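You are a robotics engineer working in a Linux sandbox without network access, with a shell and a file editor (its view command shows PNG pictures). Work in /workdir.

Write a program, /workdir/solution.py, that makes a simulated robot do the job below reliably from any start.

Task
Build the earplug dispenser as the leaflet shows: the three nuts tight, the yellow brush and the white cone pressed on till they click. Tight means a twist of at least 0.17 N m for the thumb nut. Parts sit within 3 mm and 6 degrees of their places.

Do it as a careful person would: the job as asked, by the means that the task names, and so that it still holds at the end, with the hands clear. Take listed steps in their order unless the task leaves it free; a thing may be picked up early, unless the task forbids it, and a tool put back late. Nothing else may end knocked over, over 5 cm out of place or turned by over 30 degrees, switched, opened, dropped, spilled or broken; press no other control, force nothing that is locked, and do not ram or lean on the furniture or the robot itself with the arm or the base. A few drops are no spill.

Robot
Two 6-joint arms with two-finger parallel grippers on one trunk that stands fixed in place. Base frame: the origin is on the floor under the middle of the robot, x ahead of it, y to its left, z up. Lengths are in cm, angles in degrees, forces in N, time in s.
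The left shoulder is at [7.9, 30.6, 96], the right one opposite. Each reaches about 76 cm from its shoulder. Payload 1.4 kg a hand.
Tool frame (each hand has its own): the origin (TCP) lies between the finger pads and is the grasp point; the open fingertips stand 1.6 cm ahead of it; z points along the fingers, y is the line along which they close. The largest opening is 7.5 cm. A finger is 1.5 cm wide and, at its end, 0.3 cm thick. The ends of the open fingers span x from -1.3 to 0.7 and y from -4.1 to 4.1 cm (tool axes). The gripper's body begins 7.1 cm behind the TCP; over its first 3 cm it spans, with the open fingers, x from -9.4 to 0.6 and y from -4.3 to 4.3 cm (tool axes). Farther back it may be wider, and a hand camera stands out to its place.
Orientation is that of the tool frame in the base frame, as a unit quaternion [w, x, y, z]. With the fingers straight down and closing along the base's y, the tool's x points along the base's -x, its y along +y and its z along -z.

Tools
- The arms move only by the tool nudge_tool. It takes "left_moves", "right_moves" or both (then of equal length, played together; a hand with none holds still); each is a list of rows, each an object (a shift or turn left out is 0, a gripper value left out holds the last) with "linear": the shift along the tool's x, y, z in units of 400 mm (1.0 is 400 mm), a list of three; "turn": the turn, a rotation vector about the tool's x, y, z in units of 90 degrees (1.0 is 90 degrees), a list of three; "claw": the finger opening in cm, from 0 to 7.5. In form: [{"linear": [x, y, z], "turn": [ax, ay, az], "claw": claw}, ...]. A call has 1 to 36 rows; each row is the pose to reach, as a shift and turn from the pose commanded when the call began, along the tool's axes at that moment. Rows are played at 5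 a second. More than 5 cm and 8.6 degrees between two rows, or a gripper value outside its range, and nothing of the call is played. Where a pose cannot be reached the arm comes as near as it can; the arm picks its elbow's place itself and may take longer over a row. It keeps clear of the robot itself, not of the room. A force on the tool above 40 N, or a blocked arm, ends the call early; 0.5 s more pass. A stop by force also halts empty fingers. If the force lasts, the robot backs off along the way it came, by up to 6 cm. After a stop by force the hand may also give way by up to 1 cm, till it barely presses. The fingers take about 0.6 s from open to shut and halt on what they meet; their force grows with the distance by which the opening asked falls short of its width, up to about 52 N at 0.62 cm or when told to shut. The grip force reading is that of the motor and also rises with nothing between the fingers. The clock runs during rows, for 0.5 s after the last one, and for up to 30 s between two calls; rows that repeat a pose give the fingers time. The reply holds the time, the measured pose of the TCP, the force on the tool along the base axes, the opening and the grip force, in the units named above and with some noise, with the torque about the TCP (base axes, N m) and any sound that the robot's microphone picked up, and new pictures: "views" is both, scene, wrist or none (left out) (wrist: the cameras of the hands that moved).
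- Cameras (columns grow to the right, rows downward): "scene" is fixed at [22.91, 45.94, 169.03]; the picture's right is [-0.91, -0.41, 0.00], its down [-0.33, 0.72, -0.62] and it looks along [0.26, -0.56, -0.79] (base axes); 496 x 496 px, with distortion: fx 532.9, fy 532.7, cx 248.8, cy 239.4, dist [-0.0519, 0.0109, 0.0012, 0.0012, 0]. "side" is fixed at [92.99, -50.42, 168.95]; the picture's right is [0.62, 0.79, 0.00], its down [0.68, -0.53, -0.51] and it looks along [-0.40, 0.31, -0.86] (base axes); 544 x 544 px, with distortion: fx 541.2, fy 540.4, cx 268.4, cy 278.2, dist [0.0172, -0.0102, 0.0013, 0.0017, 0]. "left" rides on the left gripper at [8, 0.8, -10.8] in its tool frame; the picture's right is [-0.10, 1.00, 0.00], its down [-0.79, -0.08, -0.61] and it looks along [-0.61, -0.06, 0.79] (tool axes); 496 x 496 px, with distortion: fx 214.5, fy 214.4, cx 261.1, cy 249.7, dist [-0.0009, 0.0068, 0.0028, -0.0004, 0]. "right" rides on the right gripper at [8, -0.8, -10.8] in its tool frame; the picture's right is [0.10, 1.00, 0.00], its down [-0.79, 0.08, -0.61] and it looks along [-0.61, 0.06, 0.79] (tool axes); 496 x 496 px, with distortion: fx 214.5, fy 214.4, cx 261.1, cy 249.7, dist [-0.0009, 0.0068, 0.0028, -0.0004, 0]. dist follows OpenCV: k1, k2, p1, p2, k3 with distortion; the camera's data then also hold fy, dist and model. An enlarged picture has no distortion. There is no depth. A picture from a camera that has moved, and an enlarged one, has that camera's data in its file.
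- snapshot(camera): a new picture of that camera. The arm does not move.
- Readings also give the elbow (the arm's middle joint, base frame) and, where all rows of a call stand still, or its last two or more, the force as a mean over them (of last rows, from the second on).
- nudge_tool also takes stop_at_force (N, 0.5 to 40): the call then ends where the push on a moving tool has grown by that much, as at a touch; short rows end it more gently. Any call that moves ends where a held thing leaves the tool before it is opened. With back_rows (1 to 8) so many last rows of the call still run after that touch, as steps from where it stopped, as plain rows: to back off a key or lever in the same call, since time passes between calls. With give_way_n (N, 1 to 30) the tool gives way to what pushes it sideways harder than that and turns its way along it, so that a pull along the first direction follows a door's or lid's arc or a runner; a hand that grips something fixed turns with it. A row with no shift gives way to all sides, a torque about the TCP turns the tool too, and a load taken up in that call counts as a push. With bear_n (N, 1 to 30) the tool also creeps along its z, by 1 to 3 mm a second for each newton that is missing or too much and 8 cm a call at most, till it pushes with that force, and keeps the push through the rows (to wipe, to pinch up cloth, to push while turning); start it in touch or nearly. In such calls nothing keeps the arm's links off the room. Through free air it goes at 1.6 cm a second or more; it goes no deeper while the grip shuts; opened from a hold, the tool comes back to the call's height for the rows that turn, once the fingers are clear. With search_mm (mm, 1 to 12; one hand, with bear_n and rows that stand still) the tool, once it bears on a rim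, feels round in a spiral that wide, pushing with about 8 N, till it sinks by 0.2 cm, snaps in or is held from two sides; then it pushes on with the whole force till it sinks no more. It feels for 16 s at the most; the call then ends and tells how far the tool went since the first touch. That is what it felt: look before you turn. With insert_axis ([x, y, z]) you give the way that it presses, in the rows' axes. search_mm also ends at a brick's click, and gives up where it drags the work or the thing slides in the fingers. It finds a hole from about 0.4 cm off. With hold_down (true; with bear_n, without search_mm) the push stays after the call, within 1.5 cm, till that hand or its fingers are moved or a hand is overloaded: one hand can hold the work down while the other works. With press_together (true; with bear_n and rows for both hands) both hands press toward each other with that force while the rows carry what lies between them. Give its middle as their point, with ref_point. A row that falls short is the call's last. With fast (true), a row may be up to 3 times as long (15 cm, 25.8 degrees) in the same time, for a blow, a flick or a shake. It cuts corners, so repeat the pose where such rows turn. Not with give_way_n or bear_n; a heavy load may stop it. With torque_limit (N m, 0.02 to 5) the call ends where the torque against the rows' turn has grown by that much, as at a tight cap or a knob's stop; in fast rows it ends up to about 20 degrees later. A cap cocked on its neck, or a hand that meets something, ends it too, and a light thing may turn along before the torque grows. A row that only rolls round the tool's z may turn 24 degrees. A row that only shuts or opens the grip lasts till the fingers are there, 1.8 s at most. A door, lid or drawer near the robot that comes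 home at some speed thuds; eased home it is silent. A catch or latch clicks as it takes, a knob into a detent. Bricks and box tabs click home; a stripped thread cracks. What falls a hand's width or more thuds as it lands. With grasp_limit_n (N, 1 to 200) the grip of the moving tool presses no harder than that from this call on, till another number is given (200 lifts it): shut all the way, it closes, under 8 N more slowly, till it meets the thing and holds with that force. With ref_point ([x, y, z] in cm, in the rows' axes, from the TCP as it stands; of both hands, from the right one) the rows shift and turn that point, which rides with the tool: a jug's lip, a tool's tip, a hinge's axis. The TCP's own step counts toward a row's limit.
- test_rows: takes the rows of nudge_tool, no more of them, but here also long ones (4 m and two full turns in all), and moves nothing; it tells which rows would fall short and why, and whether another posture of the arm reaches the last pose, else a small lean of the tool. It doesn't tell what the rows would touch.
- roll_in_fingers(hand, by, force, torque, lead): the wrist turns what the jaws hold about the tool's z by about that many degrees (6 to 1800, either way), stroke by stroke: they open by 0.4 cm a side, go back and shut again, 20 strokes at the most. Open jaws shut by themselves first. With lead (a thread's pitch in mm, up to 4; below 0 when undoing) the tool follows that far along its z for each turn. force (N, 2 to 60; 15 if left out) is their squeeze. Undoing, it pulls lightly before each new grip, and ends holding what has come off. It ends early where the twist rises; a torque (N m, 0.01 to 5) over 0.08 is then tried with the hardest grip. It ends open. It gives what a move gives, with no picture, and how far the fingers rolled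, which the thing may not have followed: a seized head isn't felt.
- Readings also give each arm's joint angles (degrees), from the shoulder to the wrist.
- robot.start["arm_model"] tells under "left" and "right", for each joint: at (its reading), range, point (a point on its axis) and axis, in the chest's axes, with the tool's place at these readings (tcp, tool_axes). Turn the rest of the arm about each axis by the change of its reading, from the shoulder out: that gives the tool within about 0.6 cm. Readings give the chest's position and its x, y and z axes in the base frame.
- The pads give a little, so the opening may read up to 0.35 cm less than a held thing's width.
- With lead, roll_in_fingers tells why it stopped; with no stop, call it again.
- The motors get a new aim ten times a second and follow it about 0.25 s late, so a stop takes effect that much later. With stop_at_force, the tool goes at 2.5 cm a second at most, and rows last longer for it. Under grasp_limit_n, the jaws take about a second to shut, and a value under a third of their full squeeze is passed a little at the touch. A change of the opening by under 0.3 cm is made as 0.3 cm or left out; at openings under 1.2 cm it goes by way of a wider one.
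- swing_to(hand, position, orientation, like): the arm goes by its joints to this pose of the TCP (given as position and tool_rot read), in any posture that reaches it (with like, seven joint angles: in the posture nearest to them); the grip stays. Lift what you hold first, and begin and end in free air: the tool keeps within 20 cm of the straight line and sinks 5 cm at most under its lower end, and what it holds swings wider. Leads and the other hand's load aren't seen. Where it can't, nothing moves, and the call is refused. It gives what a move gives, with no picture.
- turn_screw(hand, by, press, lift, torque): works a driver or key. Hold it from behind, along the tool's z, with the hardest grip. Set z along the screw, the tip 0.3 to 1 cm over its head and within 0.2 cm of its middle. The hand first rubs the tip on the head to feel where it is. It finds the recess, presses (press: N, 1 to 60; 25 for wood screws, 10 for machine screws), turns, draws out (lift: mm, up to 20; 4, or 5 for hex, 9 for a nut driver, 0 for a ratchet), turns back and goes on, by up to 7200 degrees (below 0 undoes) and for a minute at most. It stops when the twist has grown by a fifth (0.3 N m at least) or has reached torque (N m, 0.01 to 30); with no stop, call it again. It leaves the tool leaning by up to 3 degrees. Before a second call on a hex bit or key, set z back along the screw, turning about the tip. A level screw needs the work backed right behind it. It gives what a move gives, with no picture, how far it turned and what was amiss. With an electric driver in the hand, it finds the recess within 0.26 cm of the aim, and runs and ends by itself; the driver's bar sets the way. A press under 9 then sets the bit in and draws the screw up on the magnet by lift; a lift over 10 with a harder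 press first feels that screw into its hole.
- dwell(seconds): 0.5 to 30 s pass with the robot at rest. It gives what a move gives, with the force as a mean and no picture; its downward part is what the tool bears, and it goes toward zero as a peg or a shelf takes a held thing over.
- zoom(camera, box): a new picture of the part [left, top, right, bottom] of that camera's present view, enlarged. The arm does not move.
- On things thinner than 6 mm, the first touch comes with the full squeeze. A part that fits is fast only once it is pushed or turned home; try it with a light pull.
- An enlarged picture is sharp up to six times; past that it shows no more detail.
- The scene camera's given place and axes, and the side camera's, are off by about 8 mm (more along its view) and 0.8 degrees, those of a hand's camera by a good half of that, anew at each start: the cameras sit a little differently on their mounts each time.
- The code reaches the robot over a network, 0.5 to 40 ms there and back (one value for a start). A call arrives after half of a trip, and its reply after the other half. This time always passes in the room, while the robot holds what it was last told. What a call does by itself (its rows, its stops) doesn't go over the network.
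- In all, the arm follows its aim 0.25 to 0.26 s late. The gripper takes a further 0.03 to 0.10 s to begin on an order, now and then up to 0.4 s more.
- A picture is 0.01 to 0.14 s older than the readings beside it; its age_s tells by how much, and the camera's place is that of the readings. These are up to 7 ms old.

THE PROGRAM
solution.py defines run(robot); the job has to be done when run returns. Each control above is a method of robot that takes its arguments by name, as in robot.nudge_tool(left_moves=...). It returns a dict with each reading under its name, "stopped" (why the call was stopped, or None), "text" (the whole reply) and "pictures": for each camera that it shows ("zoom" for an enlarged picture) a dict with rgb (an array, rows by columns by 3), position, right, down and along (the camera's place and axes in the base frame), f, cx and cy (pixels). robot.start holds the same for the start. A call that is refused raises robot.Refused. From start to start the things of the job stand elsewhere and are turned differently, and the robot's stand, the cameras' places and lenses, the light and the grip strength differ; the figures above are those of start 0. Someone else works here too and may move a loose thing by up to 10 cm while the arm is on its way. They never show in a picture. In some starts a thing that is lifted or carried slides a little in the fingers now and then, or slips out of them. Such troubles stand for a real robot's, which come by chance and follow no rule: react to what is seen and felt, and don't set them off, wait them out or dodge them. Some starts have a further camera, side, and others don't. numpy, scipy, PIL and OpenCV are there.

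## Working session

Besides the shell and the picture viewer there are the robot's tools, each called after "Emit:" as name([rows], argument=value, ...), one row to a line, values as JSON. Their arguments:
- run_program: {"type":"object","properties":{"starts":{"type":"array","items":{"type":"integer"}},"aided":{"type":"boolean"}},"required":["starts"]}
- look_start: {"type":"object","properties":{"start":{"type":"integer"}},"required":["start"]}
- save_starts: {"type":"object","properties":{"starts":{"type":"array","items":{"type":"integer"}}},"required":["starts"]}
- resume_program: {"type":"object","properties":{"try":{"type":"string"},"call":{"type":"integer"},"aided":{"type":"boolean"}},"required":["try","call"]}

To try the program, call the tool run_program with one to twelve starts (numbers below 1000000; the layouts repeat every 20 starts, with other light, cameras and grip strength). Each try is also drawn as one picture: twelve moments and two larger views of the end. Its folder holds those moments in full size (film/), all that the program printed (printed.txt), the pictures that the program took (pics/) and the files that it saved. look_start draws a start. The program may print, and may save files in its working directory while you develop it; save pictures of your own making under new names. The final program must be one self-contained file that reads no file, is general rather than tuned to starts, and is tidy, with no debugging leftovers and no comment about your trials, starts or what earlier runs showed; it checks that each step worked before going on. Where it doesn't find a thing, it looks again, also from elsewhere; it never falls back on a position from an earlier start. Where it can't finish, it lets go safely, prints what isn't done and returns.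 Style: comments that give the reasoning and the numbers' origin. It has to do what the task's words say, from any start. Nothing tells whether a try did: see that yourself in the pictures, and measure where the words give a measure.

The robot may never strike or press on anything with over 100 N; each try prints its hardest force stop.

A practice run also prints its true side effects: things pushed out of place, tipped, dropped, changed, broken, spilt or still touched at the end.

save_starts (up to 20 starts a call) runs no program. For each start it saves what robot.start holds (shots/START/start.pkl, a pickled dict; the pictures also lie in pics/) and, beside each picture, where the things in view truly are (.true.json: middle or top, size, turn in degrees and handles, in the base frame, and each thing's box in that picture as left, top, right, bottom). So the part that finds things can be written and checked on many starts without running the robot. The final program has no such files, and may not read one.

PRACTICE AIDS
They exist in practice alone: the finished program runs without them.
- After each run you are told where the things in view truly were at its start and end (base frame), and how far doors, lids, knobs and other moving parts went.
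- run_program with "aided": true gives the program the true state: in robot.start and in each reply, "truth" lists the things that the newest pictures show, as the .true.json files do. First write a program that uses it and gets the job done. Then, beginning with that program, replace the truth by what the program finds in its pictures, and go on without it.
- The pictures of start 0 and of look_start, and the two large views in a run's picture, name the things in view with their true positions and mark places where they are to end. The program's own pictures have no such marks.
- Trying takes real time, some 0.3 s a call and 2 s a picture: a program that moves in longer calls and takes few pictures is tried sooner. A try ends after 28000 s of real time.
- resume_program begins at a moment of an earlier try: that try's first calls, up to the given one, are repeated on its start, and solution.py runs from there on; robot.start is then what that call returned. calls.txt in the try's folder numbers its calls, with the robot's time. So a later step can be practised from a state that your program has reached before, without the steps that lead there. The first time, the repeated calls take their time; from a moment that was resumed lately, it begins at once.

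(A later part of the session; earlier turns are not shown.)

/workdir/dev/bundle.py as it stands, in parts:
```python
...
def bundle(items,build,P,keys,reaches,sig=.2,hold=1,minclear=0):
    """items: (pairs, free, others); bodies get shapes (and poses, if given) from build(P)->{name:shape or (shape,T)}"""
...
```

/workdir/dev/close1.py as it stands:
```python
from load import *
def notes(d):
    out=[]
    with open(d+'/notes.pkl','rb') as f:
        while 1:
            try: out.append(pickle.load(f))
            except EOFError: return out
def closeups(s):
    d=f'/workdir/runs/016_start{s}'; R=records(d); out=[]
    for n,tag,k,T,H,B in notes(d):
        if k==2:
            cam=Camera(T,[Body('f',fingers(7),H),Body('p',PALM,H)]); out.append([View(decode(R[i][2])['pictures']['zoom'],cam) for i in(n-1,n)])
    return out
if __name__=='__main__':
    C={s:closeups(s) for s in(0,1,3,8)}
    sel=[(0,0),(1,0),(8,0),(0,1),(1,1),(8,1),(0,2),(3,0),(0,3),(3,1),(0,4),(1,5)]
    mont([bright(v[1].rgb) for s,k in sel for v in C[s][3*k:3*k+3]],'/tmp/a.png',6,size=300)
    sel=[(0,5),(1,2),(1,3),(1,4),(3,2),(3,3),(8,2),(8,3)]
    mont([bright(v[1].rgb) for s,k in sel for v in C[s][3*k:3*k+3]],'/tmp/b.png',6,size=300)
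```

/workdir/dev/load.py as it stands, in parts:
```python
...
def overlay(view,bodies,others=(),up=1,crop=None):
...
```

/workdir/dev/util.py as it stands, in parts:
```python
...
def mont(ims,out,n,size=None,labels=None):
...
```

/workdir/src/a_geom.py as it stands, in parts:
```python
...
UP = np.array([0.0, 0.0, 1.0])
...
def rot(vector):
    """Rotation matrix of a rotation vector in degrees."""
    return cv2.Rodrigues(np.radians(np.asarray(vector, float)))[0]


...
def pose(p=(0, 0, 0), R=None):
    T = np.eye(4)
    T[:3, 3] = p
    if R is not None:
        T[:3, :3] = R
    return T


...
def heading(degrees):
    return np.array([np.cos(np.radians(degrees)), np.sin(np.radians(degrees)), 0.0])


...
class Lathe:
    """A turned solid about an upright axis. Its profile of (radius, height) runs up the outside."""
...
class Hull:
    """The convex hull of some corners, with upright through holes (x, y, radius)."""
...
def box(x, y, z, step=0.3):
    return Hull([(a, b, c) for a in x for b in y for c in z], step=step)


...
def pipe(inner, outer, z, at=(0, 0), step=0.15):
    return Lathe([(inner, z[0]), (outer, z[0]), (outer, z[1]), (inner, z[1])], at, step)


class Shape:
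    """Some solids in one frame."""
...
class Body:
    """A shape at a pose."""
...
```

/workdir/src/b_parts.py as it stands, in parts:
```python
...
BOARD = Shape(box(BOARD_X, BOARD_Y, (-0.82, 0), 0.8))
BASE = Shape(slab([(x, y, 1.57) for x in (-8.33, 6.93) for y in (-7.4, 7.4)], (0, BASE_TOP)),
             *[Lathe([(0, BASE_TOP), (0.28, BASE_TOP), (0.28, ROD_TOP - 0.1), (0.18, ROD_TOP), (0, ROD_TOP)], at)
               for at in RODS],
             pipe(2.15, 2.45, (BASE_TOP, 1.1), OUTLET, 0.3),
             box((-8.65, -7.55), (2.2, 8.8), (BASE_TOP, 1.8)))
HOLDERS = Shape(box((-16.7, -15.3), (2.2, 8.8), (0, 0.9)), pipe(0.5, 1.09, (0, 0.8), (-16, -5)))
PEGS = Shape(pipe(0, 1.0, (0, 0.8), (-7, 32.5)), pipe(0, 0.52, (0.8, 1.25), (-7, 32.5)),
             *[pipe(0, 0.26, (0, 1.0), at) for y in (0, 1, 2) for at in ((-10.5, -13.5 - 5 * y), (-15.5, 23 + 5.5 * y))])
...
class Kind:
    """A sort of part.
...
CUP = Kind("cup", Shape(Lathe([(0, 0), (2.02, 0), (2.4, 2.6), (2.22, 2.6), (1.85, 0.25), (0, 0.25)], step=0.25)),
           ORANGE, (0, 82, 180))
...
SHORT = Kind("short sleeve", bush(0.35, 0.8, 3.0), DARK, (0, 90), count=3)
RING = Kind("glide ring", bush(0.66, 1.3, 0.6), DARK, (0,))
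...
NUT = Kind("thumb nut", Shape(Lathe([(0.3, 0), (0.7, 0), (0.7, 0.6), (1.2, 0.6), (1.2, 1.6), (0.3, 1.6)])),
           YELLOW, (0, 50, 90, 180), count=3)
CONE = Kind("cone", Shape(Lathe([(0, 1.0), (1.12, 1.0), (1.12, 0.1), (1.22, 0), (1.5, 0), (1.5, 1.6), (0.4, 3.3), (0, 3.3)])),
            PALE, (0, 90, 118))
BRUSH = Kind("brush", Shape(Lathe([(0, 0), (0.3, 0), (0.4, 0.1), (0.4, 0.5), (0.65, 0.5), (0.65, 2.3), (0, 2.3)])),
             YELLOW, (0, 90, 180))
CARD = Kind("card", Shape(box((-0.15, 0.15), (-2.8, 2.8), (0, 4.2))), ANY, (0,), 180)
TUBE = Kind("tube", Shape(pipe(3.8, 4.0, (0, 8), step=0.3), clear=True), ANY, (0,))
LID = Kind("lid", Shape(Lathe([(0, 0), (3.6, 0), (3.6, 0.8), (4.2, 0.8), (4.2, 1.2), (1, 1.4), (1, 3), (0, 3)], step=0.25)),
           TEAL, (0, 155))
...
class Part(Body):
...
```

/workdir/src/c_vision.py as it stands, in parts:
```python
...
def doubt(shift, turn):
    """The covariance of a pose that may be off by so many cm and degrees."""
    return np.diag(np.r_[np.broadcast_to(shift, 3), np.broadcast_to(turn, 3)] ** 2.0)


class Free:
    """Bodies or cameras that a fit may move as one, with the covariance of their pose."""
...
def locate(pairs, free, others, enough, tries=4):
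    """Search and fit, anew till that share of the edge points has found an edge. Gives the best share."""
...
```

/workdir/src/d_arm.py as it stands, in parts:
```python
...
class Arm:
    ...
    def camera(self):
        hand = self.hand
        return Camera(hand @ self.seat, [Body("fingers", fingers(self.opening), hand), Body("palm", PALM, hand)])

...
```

View /tmp/a.png

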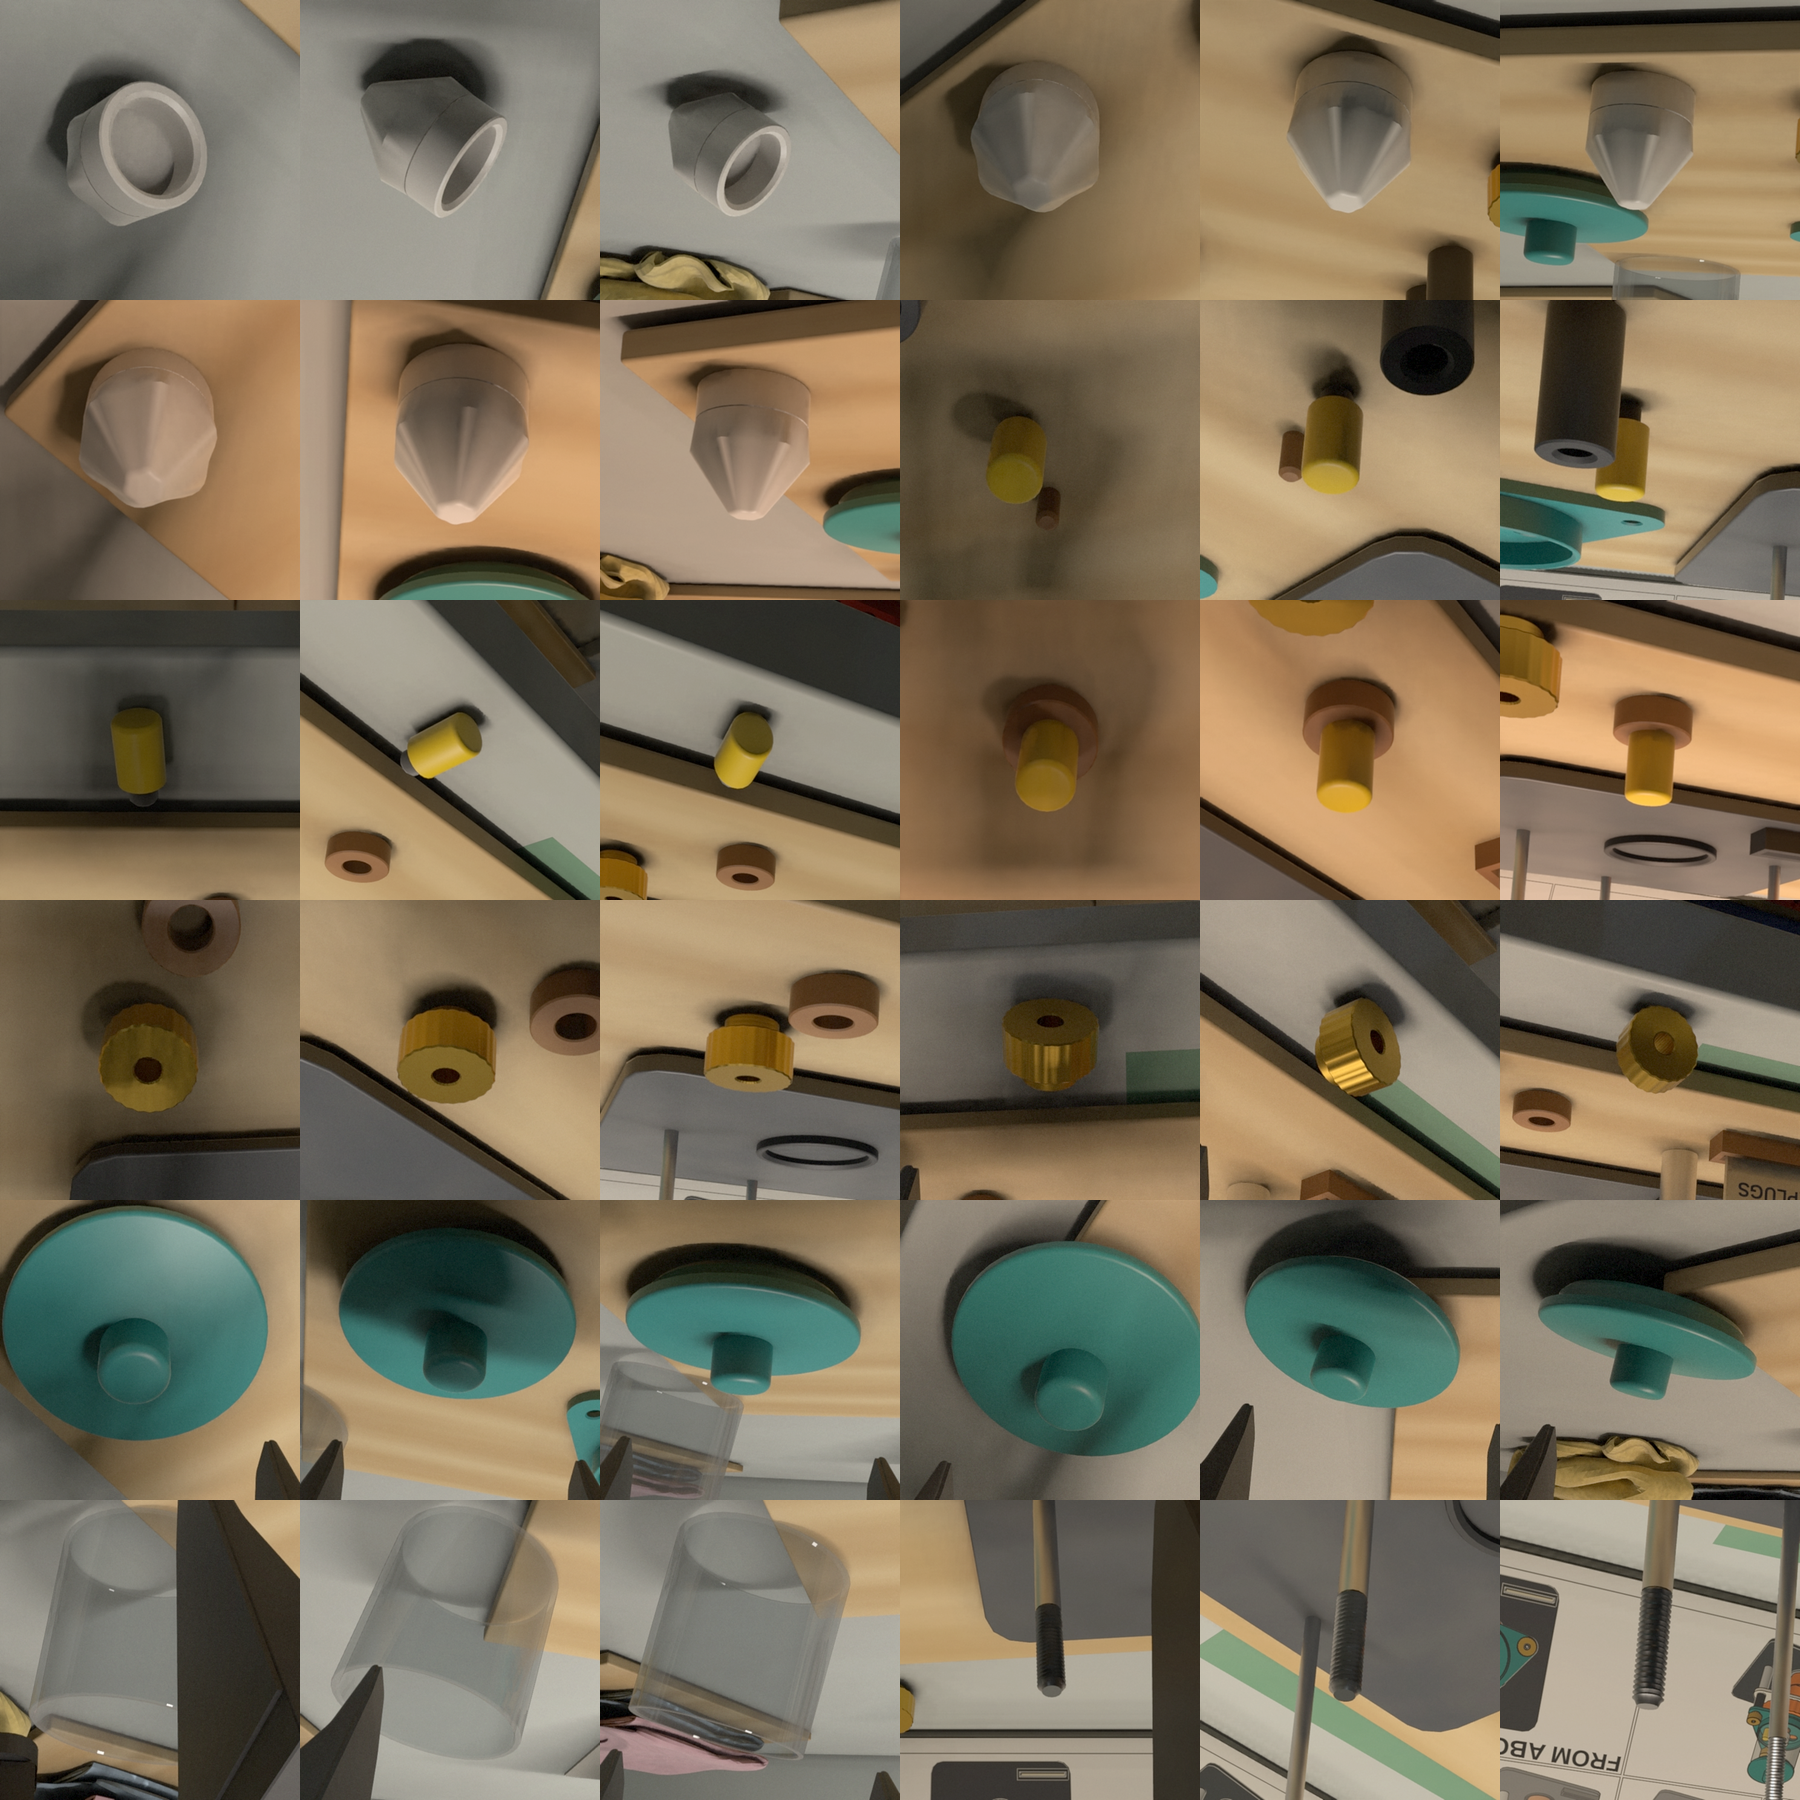

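View /tmp/b.png

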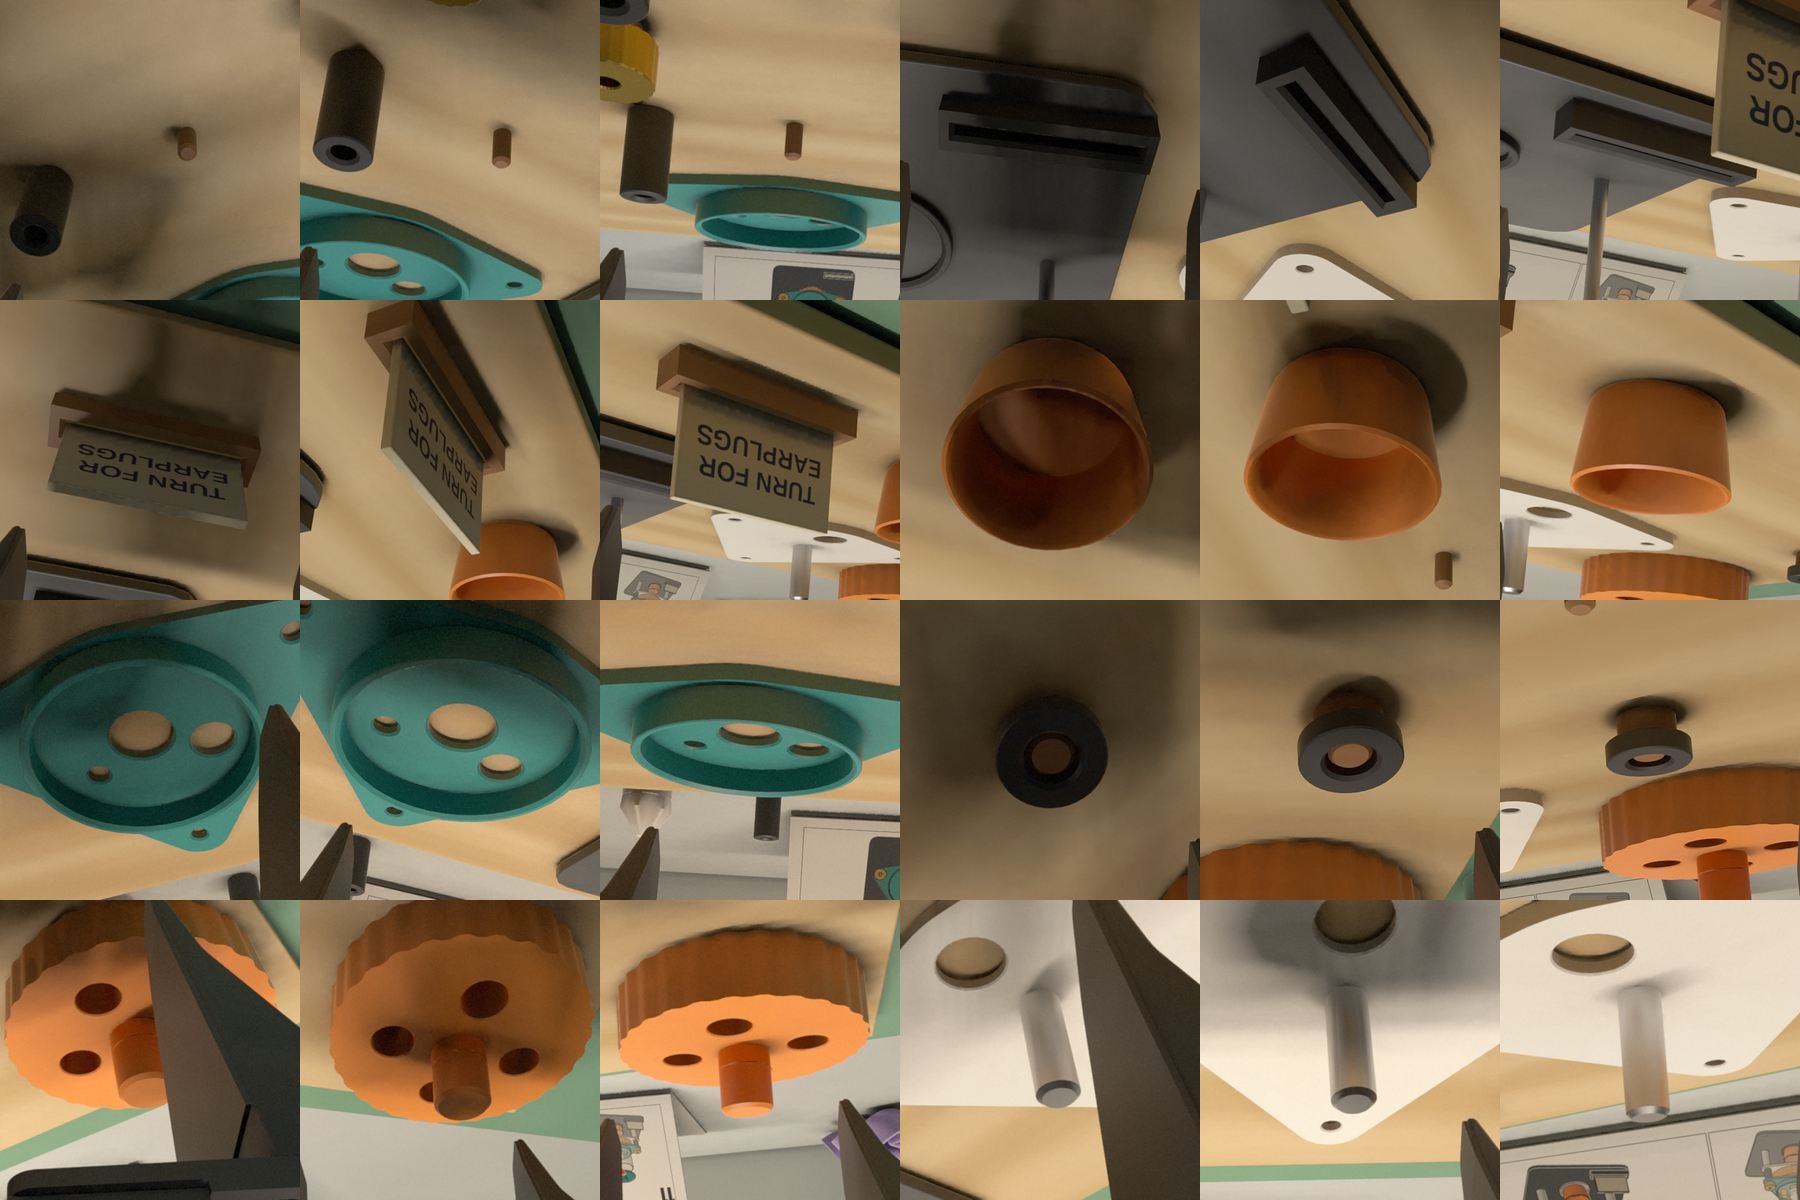

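```bash
cd /workdir/dev && cat > close2.py <<'E'
from bundle import *
from close1 import closeups
C={s:closeups(s) for s in(0,1,3,8)}
def cone(p):
    ribs=[r*heading(60*k+d)+UP*z for k in range(6) for d in(-p['d']*10,p['d']*10) for r,z in((p['r'],p['z1']),(p['r2'],p['z2']),(p['r3'],p['z3']))]
    return Shape(Lathe([(0,p['zb']),(p['b'],p['zb']),(p['b'],.1),(p['b2'],0),(p['r'],0),(p['r'],p['z1']),(p['r4'],p['z2']),(0,p['z2']+.01)]),Hull(ribs,step=.15))
def brush(p): return Shape(Lathe([(0,0),(p['s']-.08,0),(p['s'],.08),(p['s'],p['z1']),(p['r'],p['z1']),(p['r'],p['z2']-p['c']),(p['r']-p['c'],p['z2']),(0,p['z2'])],step=.1))
def nut(p): return Shape(Lathe([(p['b'],0),(p['s'],0),(p['s'],p['z1']),(p['r'],p['z1']),(p['r'],p['z2']),(p['b'],p['z2'])],step=.1))
def lid(p): return Shape(Lathe([(0,0),(p['s'],0),(p['s'],p['z1']),(p['r'],p['z1']),(p['r'],p['z2']),(p['r']-.2,p['z3']),(p['k'],p['z4']),(p['k'],p['z5']-p['c']),(p['k']-p['c'],p['z5']),(0,p['z5'])],step=.2))
def tube(p): return Shape(pipe(p['b'],p['r'],(0,p['z']),step=.3),clear=True)
def ring(p): return Shape(Lathe([(p['b'],p['c']),(p['b']+p['c'],0),(p['r'],0),(p['r'],p['z']),(p['b']+p['c'],p['z']),(p['b'],p['z']-p['c'])],step=.1))
def cup(p): return Shape(Lathe([(0,0),(p['a'],0),(p['r'],p['z']),(p['b'],p['z']),(p['i'],p['f']),(0,p['f'])],step=.2))
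def card(p): return Shape(box((-p['t'],p['t']),(-p['w'],p['w']),(0,p['z']),.15))
J={'cone':(cone,dict(d=.5,r=1.45,z1=1.2,r2=1.65,z2=1.8,r3=.4,z3=3.8,zb=1.2,b=1.12,b2=1.25,r4=1.25),[(0,0,(-13.5,-42,0.3)),(1,0,(-17,-29,1.6)),(8,0,(-17,-35.5,1.6))],CONE),
 'brush':(brush,dict(s=.38,z1=.7,r=.62,z2=2.5,c=.1),[(0,1,(-12.3,-13,1.1)),(1,1,(-21.5,-7,-.5)),(8,1,(-16,-5,1.2))],BRUSH),
 'nut':(nut,dict(b=.3,s=.75,z1=.5,r=1.18,z2=1.6),[(0,2,(-13,-6.2,.8)),(3,0,(-21.7,-2.5,0))],NUT),
 'lid':(lid,dict(s=3.65,z1=.8,r=4.2,z2=1.1,z3=1.25,k=1.05,z4=1.5,z5=3,c=.15),[(0,3,(-6,-32.5,1.5)),(3,1,(-17.4,-40,1))],LID),
 'tube':(tube,dict(b=3.75,r=4,z=8),[(0,4,(5,-40.2,3.6))],TUBE),'ring':(ring,dict(b=.66,c=.1,r=1.3,z=.6),[(3,3,(-7,32.5,1.1))],RING),
 'short':(ring,dict(b=.35,c=.12,r=.8,z=3),[(0,5,(-10.5,-23.5,1.5))],SHORT),'cup':(cup,dict(a=2.02,r=2.4,z=2.6,b=2.22,i=1.85,f=.25),[(1,4,(-14.5,15,1.3))],CUP),
 'card':(card,dict(t=.15,w=2.8,z=4.2),[(1,3,(-16,5.5,2.1))],CARD)}
FIX=[Body(name, shape, np.eye(4)) for name, shape in (("board", BOARD), ("base", BASE), ("holders", HOLDERS), ("pegs", PEGS))]
ims=[]
for name in sys.argv[1:]:
    f,P,T,K=J[name]; items=[]; K=Kind(name,f(P),K.colour,K.rests)
    for s,k,X in T:
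        V=[v[1] for v in C[s][3*k:3*k+3]]; res=[]
        tilt={('cone',0):122,('brush',1):90,('nut',3):90}.get((name,s),0)
        for az in(range(0,360,30) if tilt else [0]):
          for sp in((0,20,40) if name=='cone' else [0]):
            R=rot(tilt*heading(az))@rot(UP*sp); b=Part(K,pose(X-R@K.middle,R))
            F=Free([b],doubt(*((.35,8) if name not in('ring','card','short','cup') else (.1,1))),pose(X)); res.append((locate([(v,b) for v in V],F,FIX,.7,2),b.T))
        sh,T0=max(res,key=lambda r:r[0]); print(name,s,'%.2f'%sh,T0[:3,3],T0[:3,2])
        for v in V: b=Part(K,T0); items.append(([(v,b)],Free([b],doubt(.08,3)),FIX))
    bundle(items,lambda p:{name:f(p)},P,list(P),(10,10,8,6,5,4,3,3,2,2))
    print(np.array([i[0][0][1].T[2,3] for i in items]))
    ims+=[overlay(v,[b],FIX+v.camera.blockers)[60:440,60:440] for ((v,b),),_,_ in items][1::2]
mont(ims,'/tmp/a.png',5)
E
timeout 550 python close2.py cone brush nut lid tube ring short cup card
```

```text
cone 0 0.58 [-13.86 -41.41   1.14] [-0.01 -0.82 -0.58]
cone 1 0.49 [-17.02 -29.16  -0.16] [-0.11  0.    0.99]
cone 8 0.41 [-17.03 -35.29  -0.21] [-0.05  0.01  1.  ]
share [0.59 0.54 0.62 0.56 0.62 0.62 0.54 0.64 0.55]
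d=0.631, r=1.517, z1=0.979, r2=1.604, z2=1.831, r3=0.456, z3=3.404, zb=1.041, b=1.152, b2=1.184, r4=1.149
[ 1.02  1.17  1.13 -0.15 -0.06 -0.08 -0.12 -0.08 -0.02]
brush 0 0.62 [-12.57 -13.71  -0.01] [0.02 0.01 1.  ]
brush 1 0.59 [-20.06  -7.13  -0.46] [-1.   -0.07  0.03]
brush 8 0.71 [-15.99  -4.97   0.17] [-0.01 -0.02  1.  ]
share [0.75 0.72 0.49 0.75 0.79 0.66 0.64 0.69 0.59]
s=0.385, z1=0.604, r=0.647, z2=2.385, c=0.057
[-0.03  0.    0.07 -0.39 -0.42 -0.41  0.19  0.16  0.25]
nut 0 0.81 [-13.04  -6.21   0.06] [0.01 0.01 1.  ]
nut 3 0.74 [-21.11  -2.56   0.16] [-0.99  0.1  -0.02]
share [0.67 0.81 0.78 0.83 0.8  0.74]
b=0.327, s=0.738, z1=0.525, r=1.204, z2=1.546
[0.02 0.09 0.11 0.11 0.15 0.14]
lid 0 0.57 [ -6.01 -32.52   0.03] [ 0. -0.  1.]
lid 3 0.63 [-17.4  -39.72  -0.34] [-0.   -0.22  0.98]
share [0.54 0.81 0.77 0.76 0.74 0.81]
s=3.468, z1=0.782, r=4.185, z2=1.116, z3=1.233, k=1.088, z4=1.395, z5=2.965, c=0.162
[-0.16  0.    0.05 -0.34 -0.33 -0.33]
tube 0 0.69 [  5.01 -39.45  -0.27] [ 0.   -0.2   0.98]
share [0.88 0.76 0.74]
b=3.726, r=4.023, z=7.973
[-0.18 -0.24 -0.3 ]
ring 3 0.87 [-7.01 32.5   0.81] [0.02 0.   1.  ]
share [0.7  0.86 0.85]
b=0.657, c=0.100, r=1.284, z=0.589
[0.85 0.83 0.8 ]
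short 0 0.75 [-10.53 -23.52   0.02] [-0.    0.01  1.  ]
share [0.71 0.92 0.72]
b=0.357, c=0.097, r=0.790, z=2.949
[0.01 0.05 0.08]
cup 1 0.56 [-14.49  14.99   0.02] [-0.01 -0.    1.  ]
share [0.21 0.72 0.64]
a=2.023, r=2.396, z=2.521, b=2.252, i=1.888, f=0.175
[-0.16  0.06  0.1 ]
card 1 0.95 [-15.99   5.49   0.01] [-0.01  0.    1.  ]
share [0.9  0.96 0.96]
t=0.144, w=2.775, z=4.214
[ 0.03  0.   -0.01]
```

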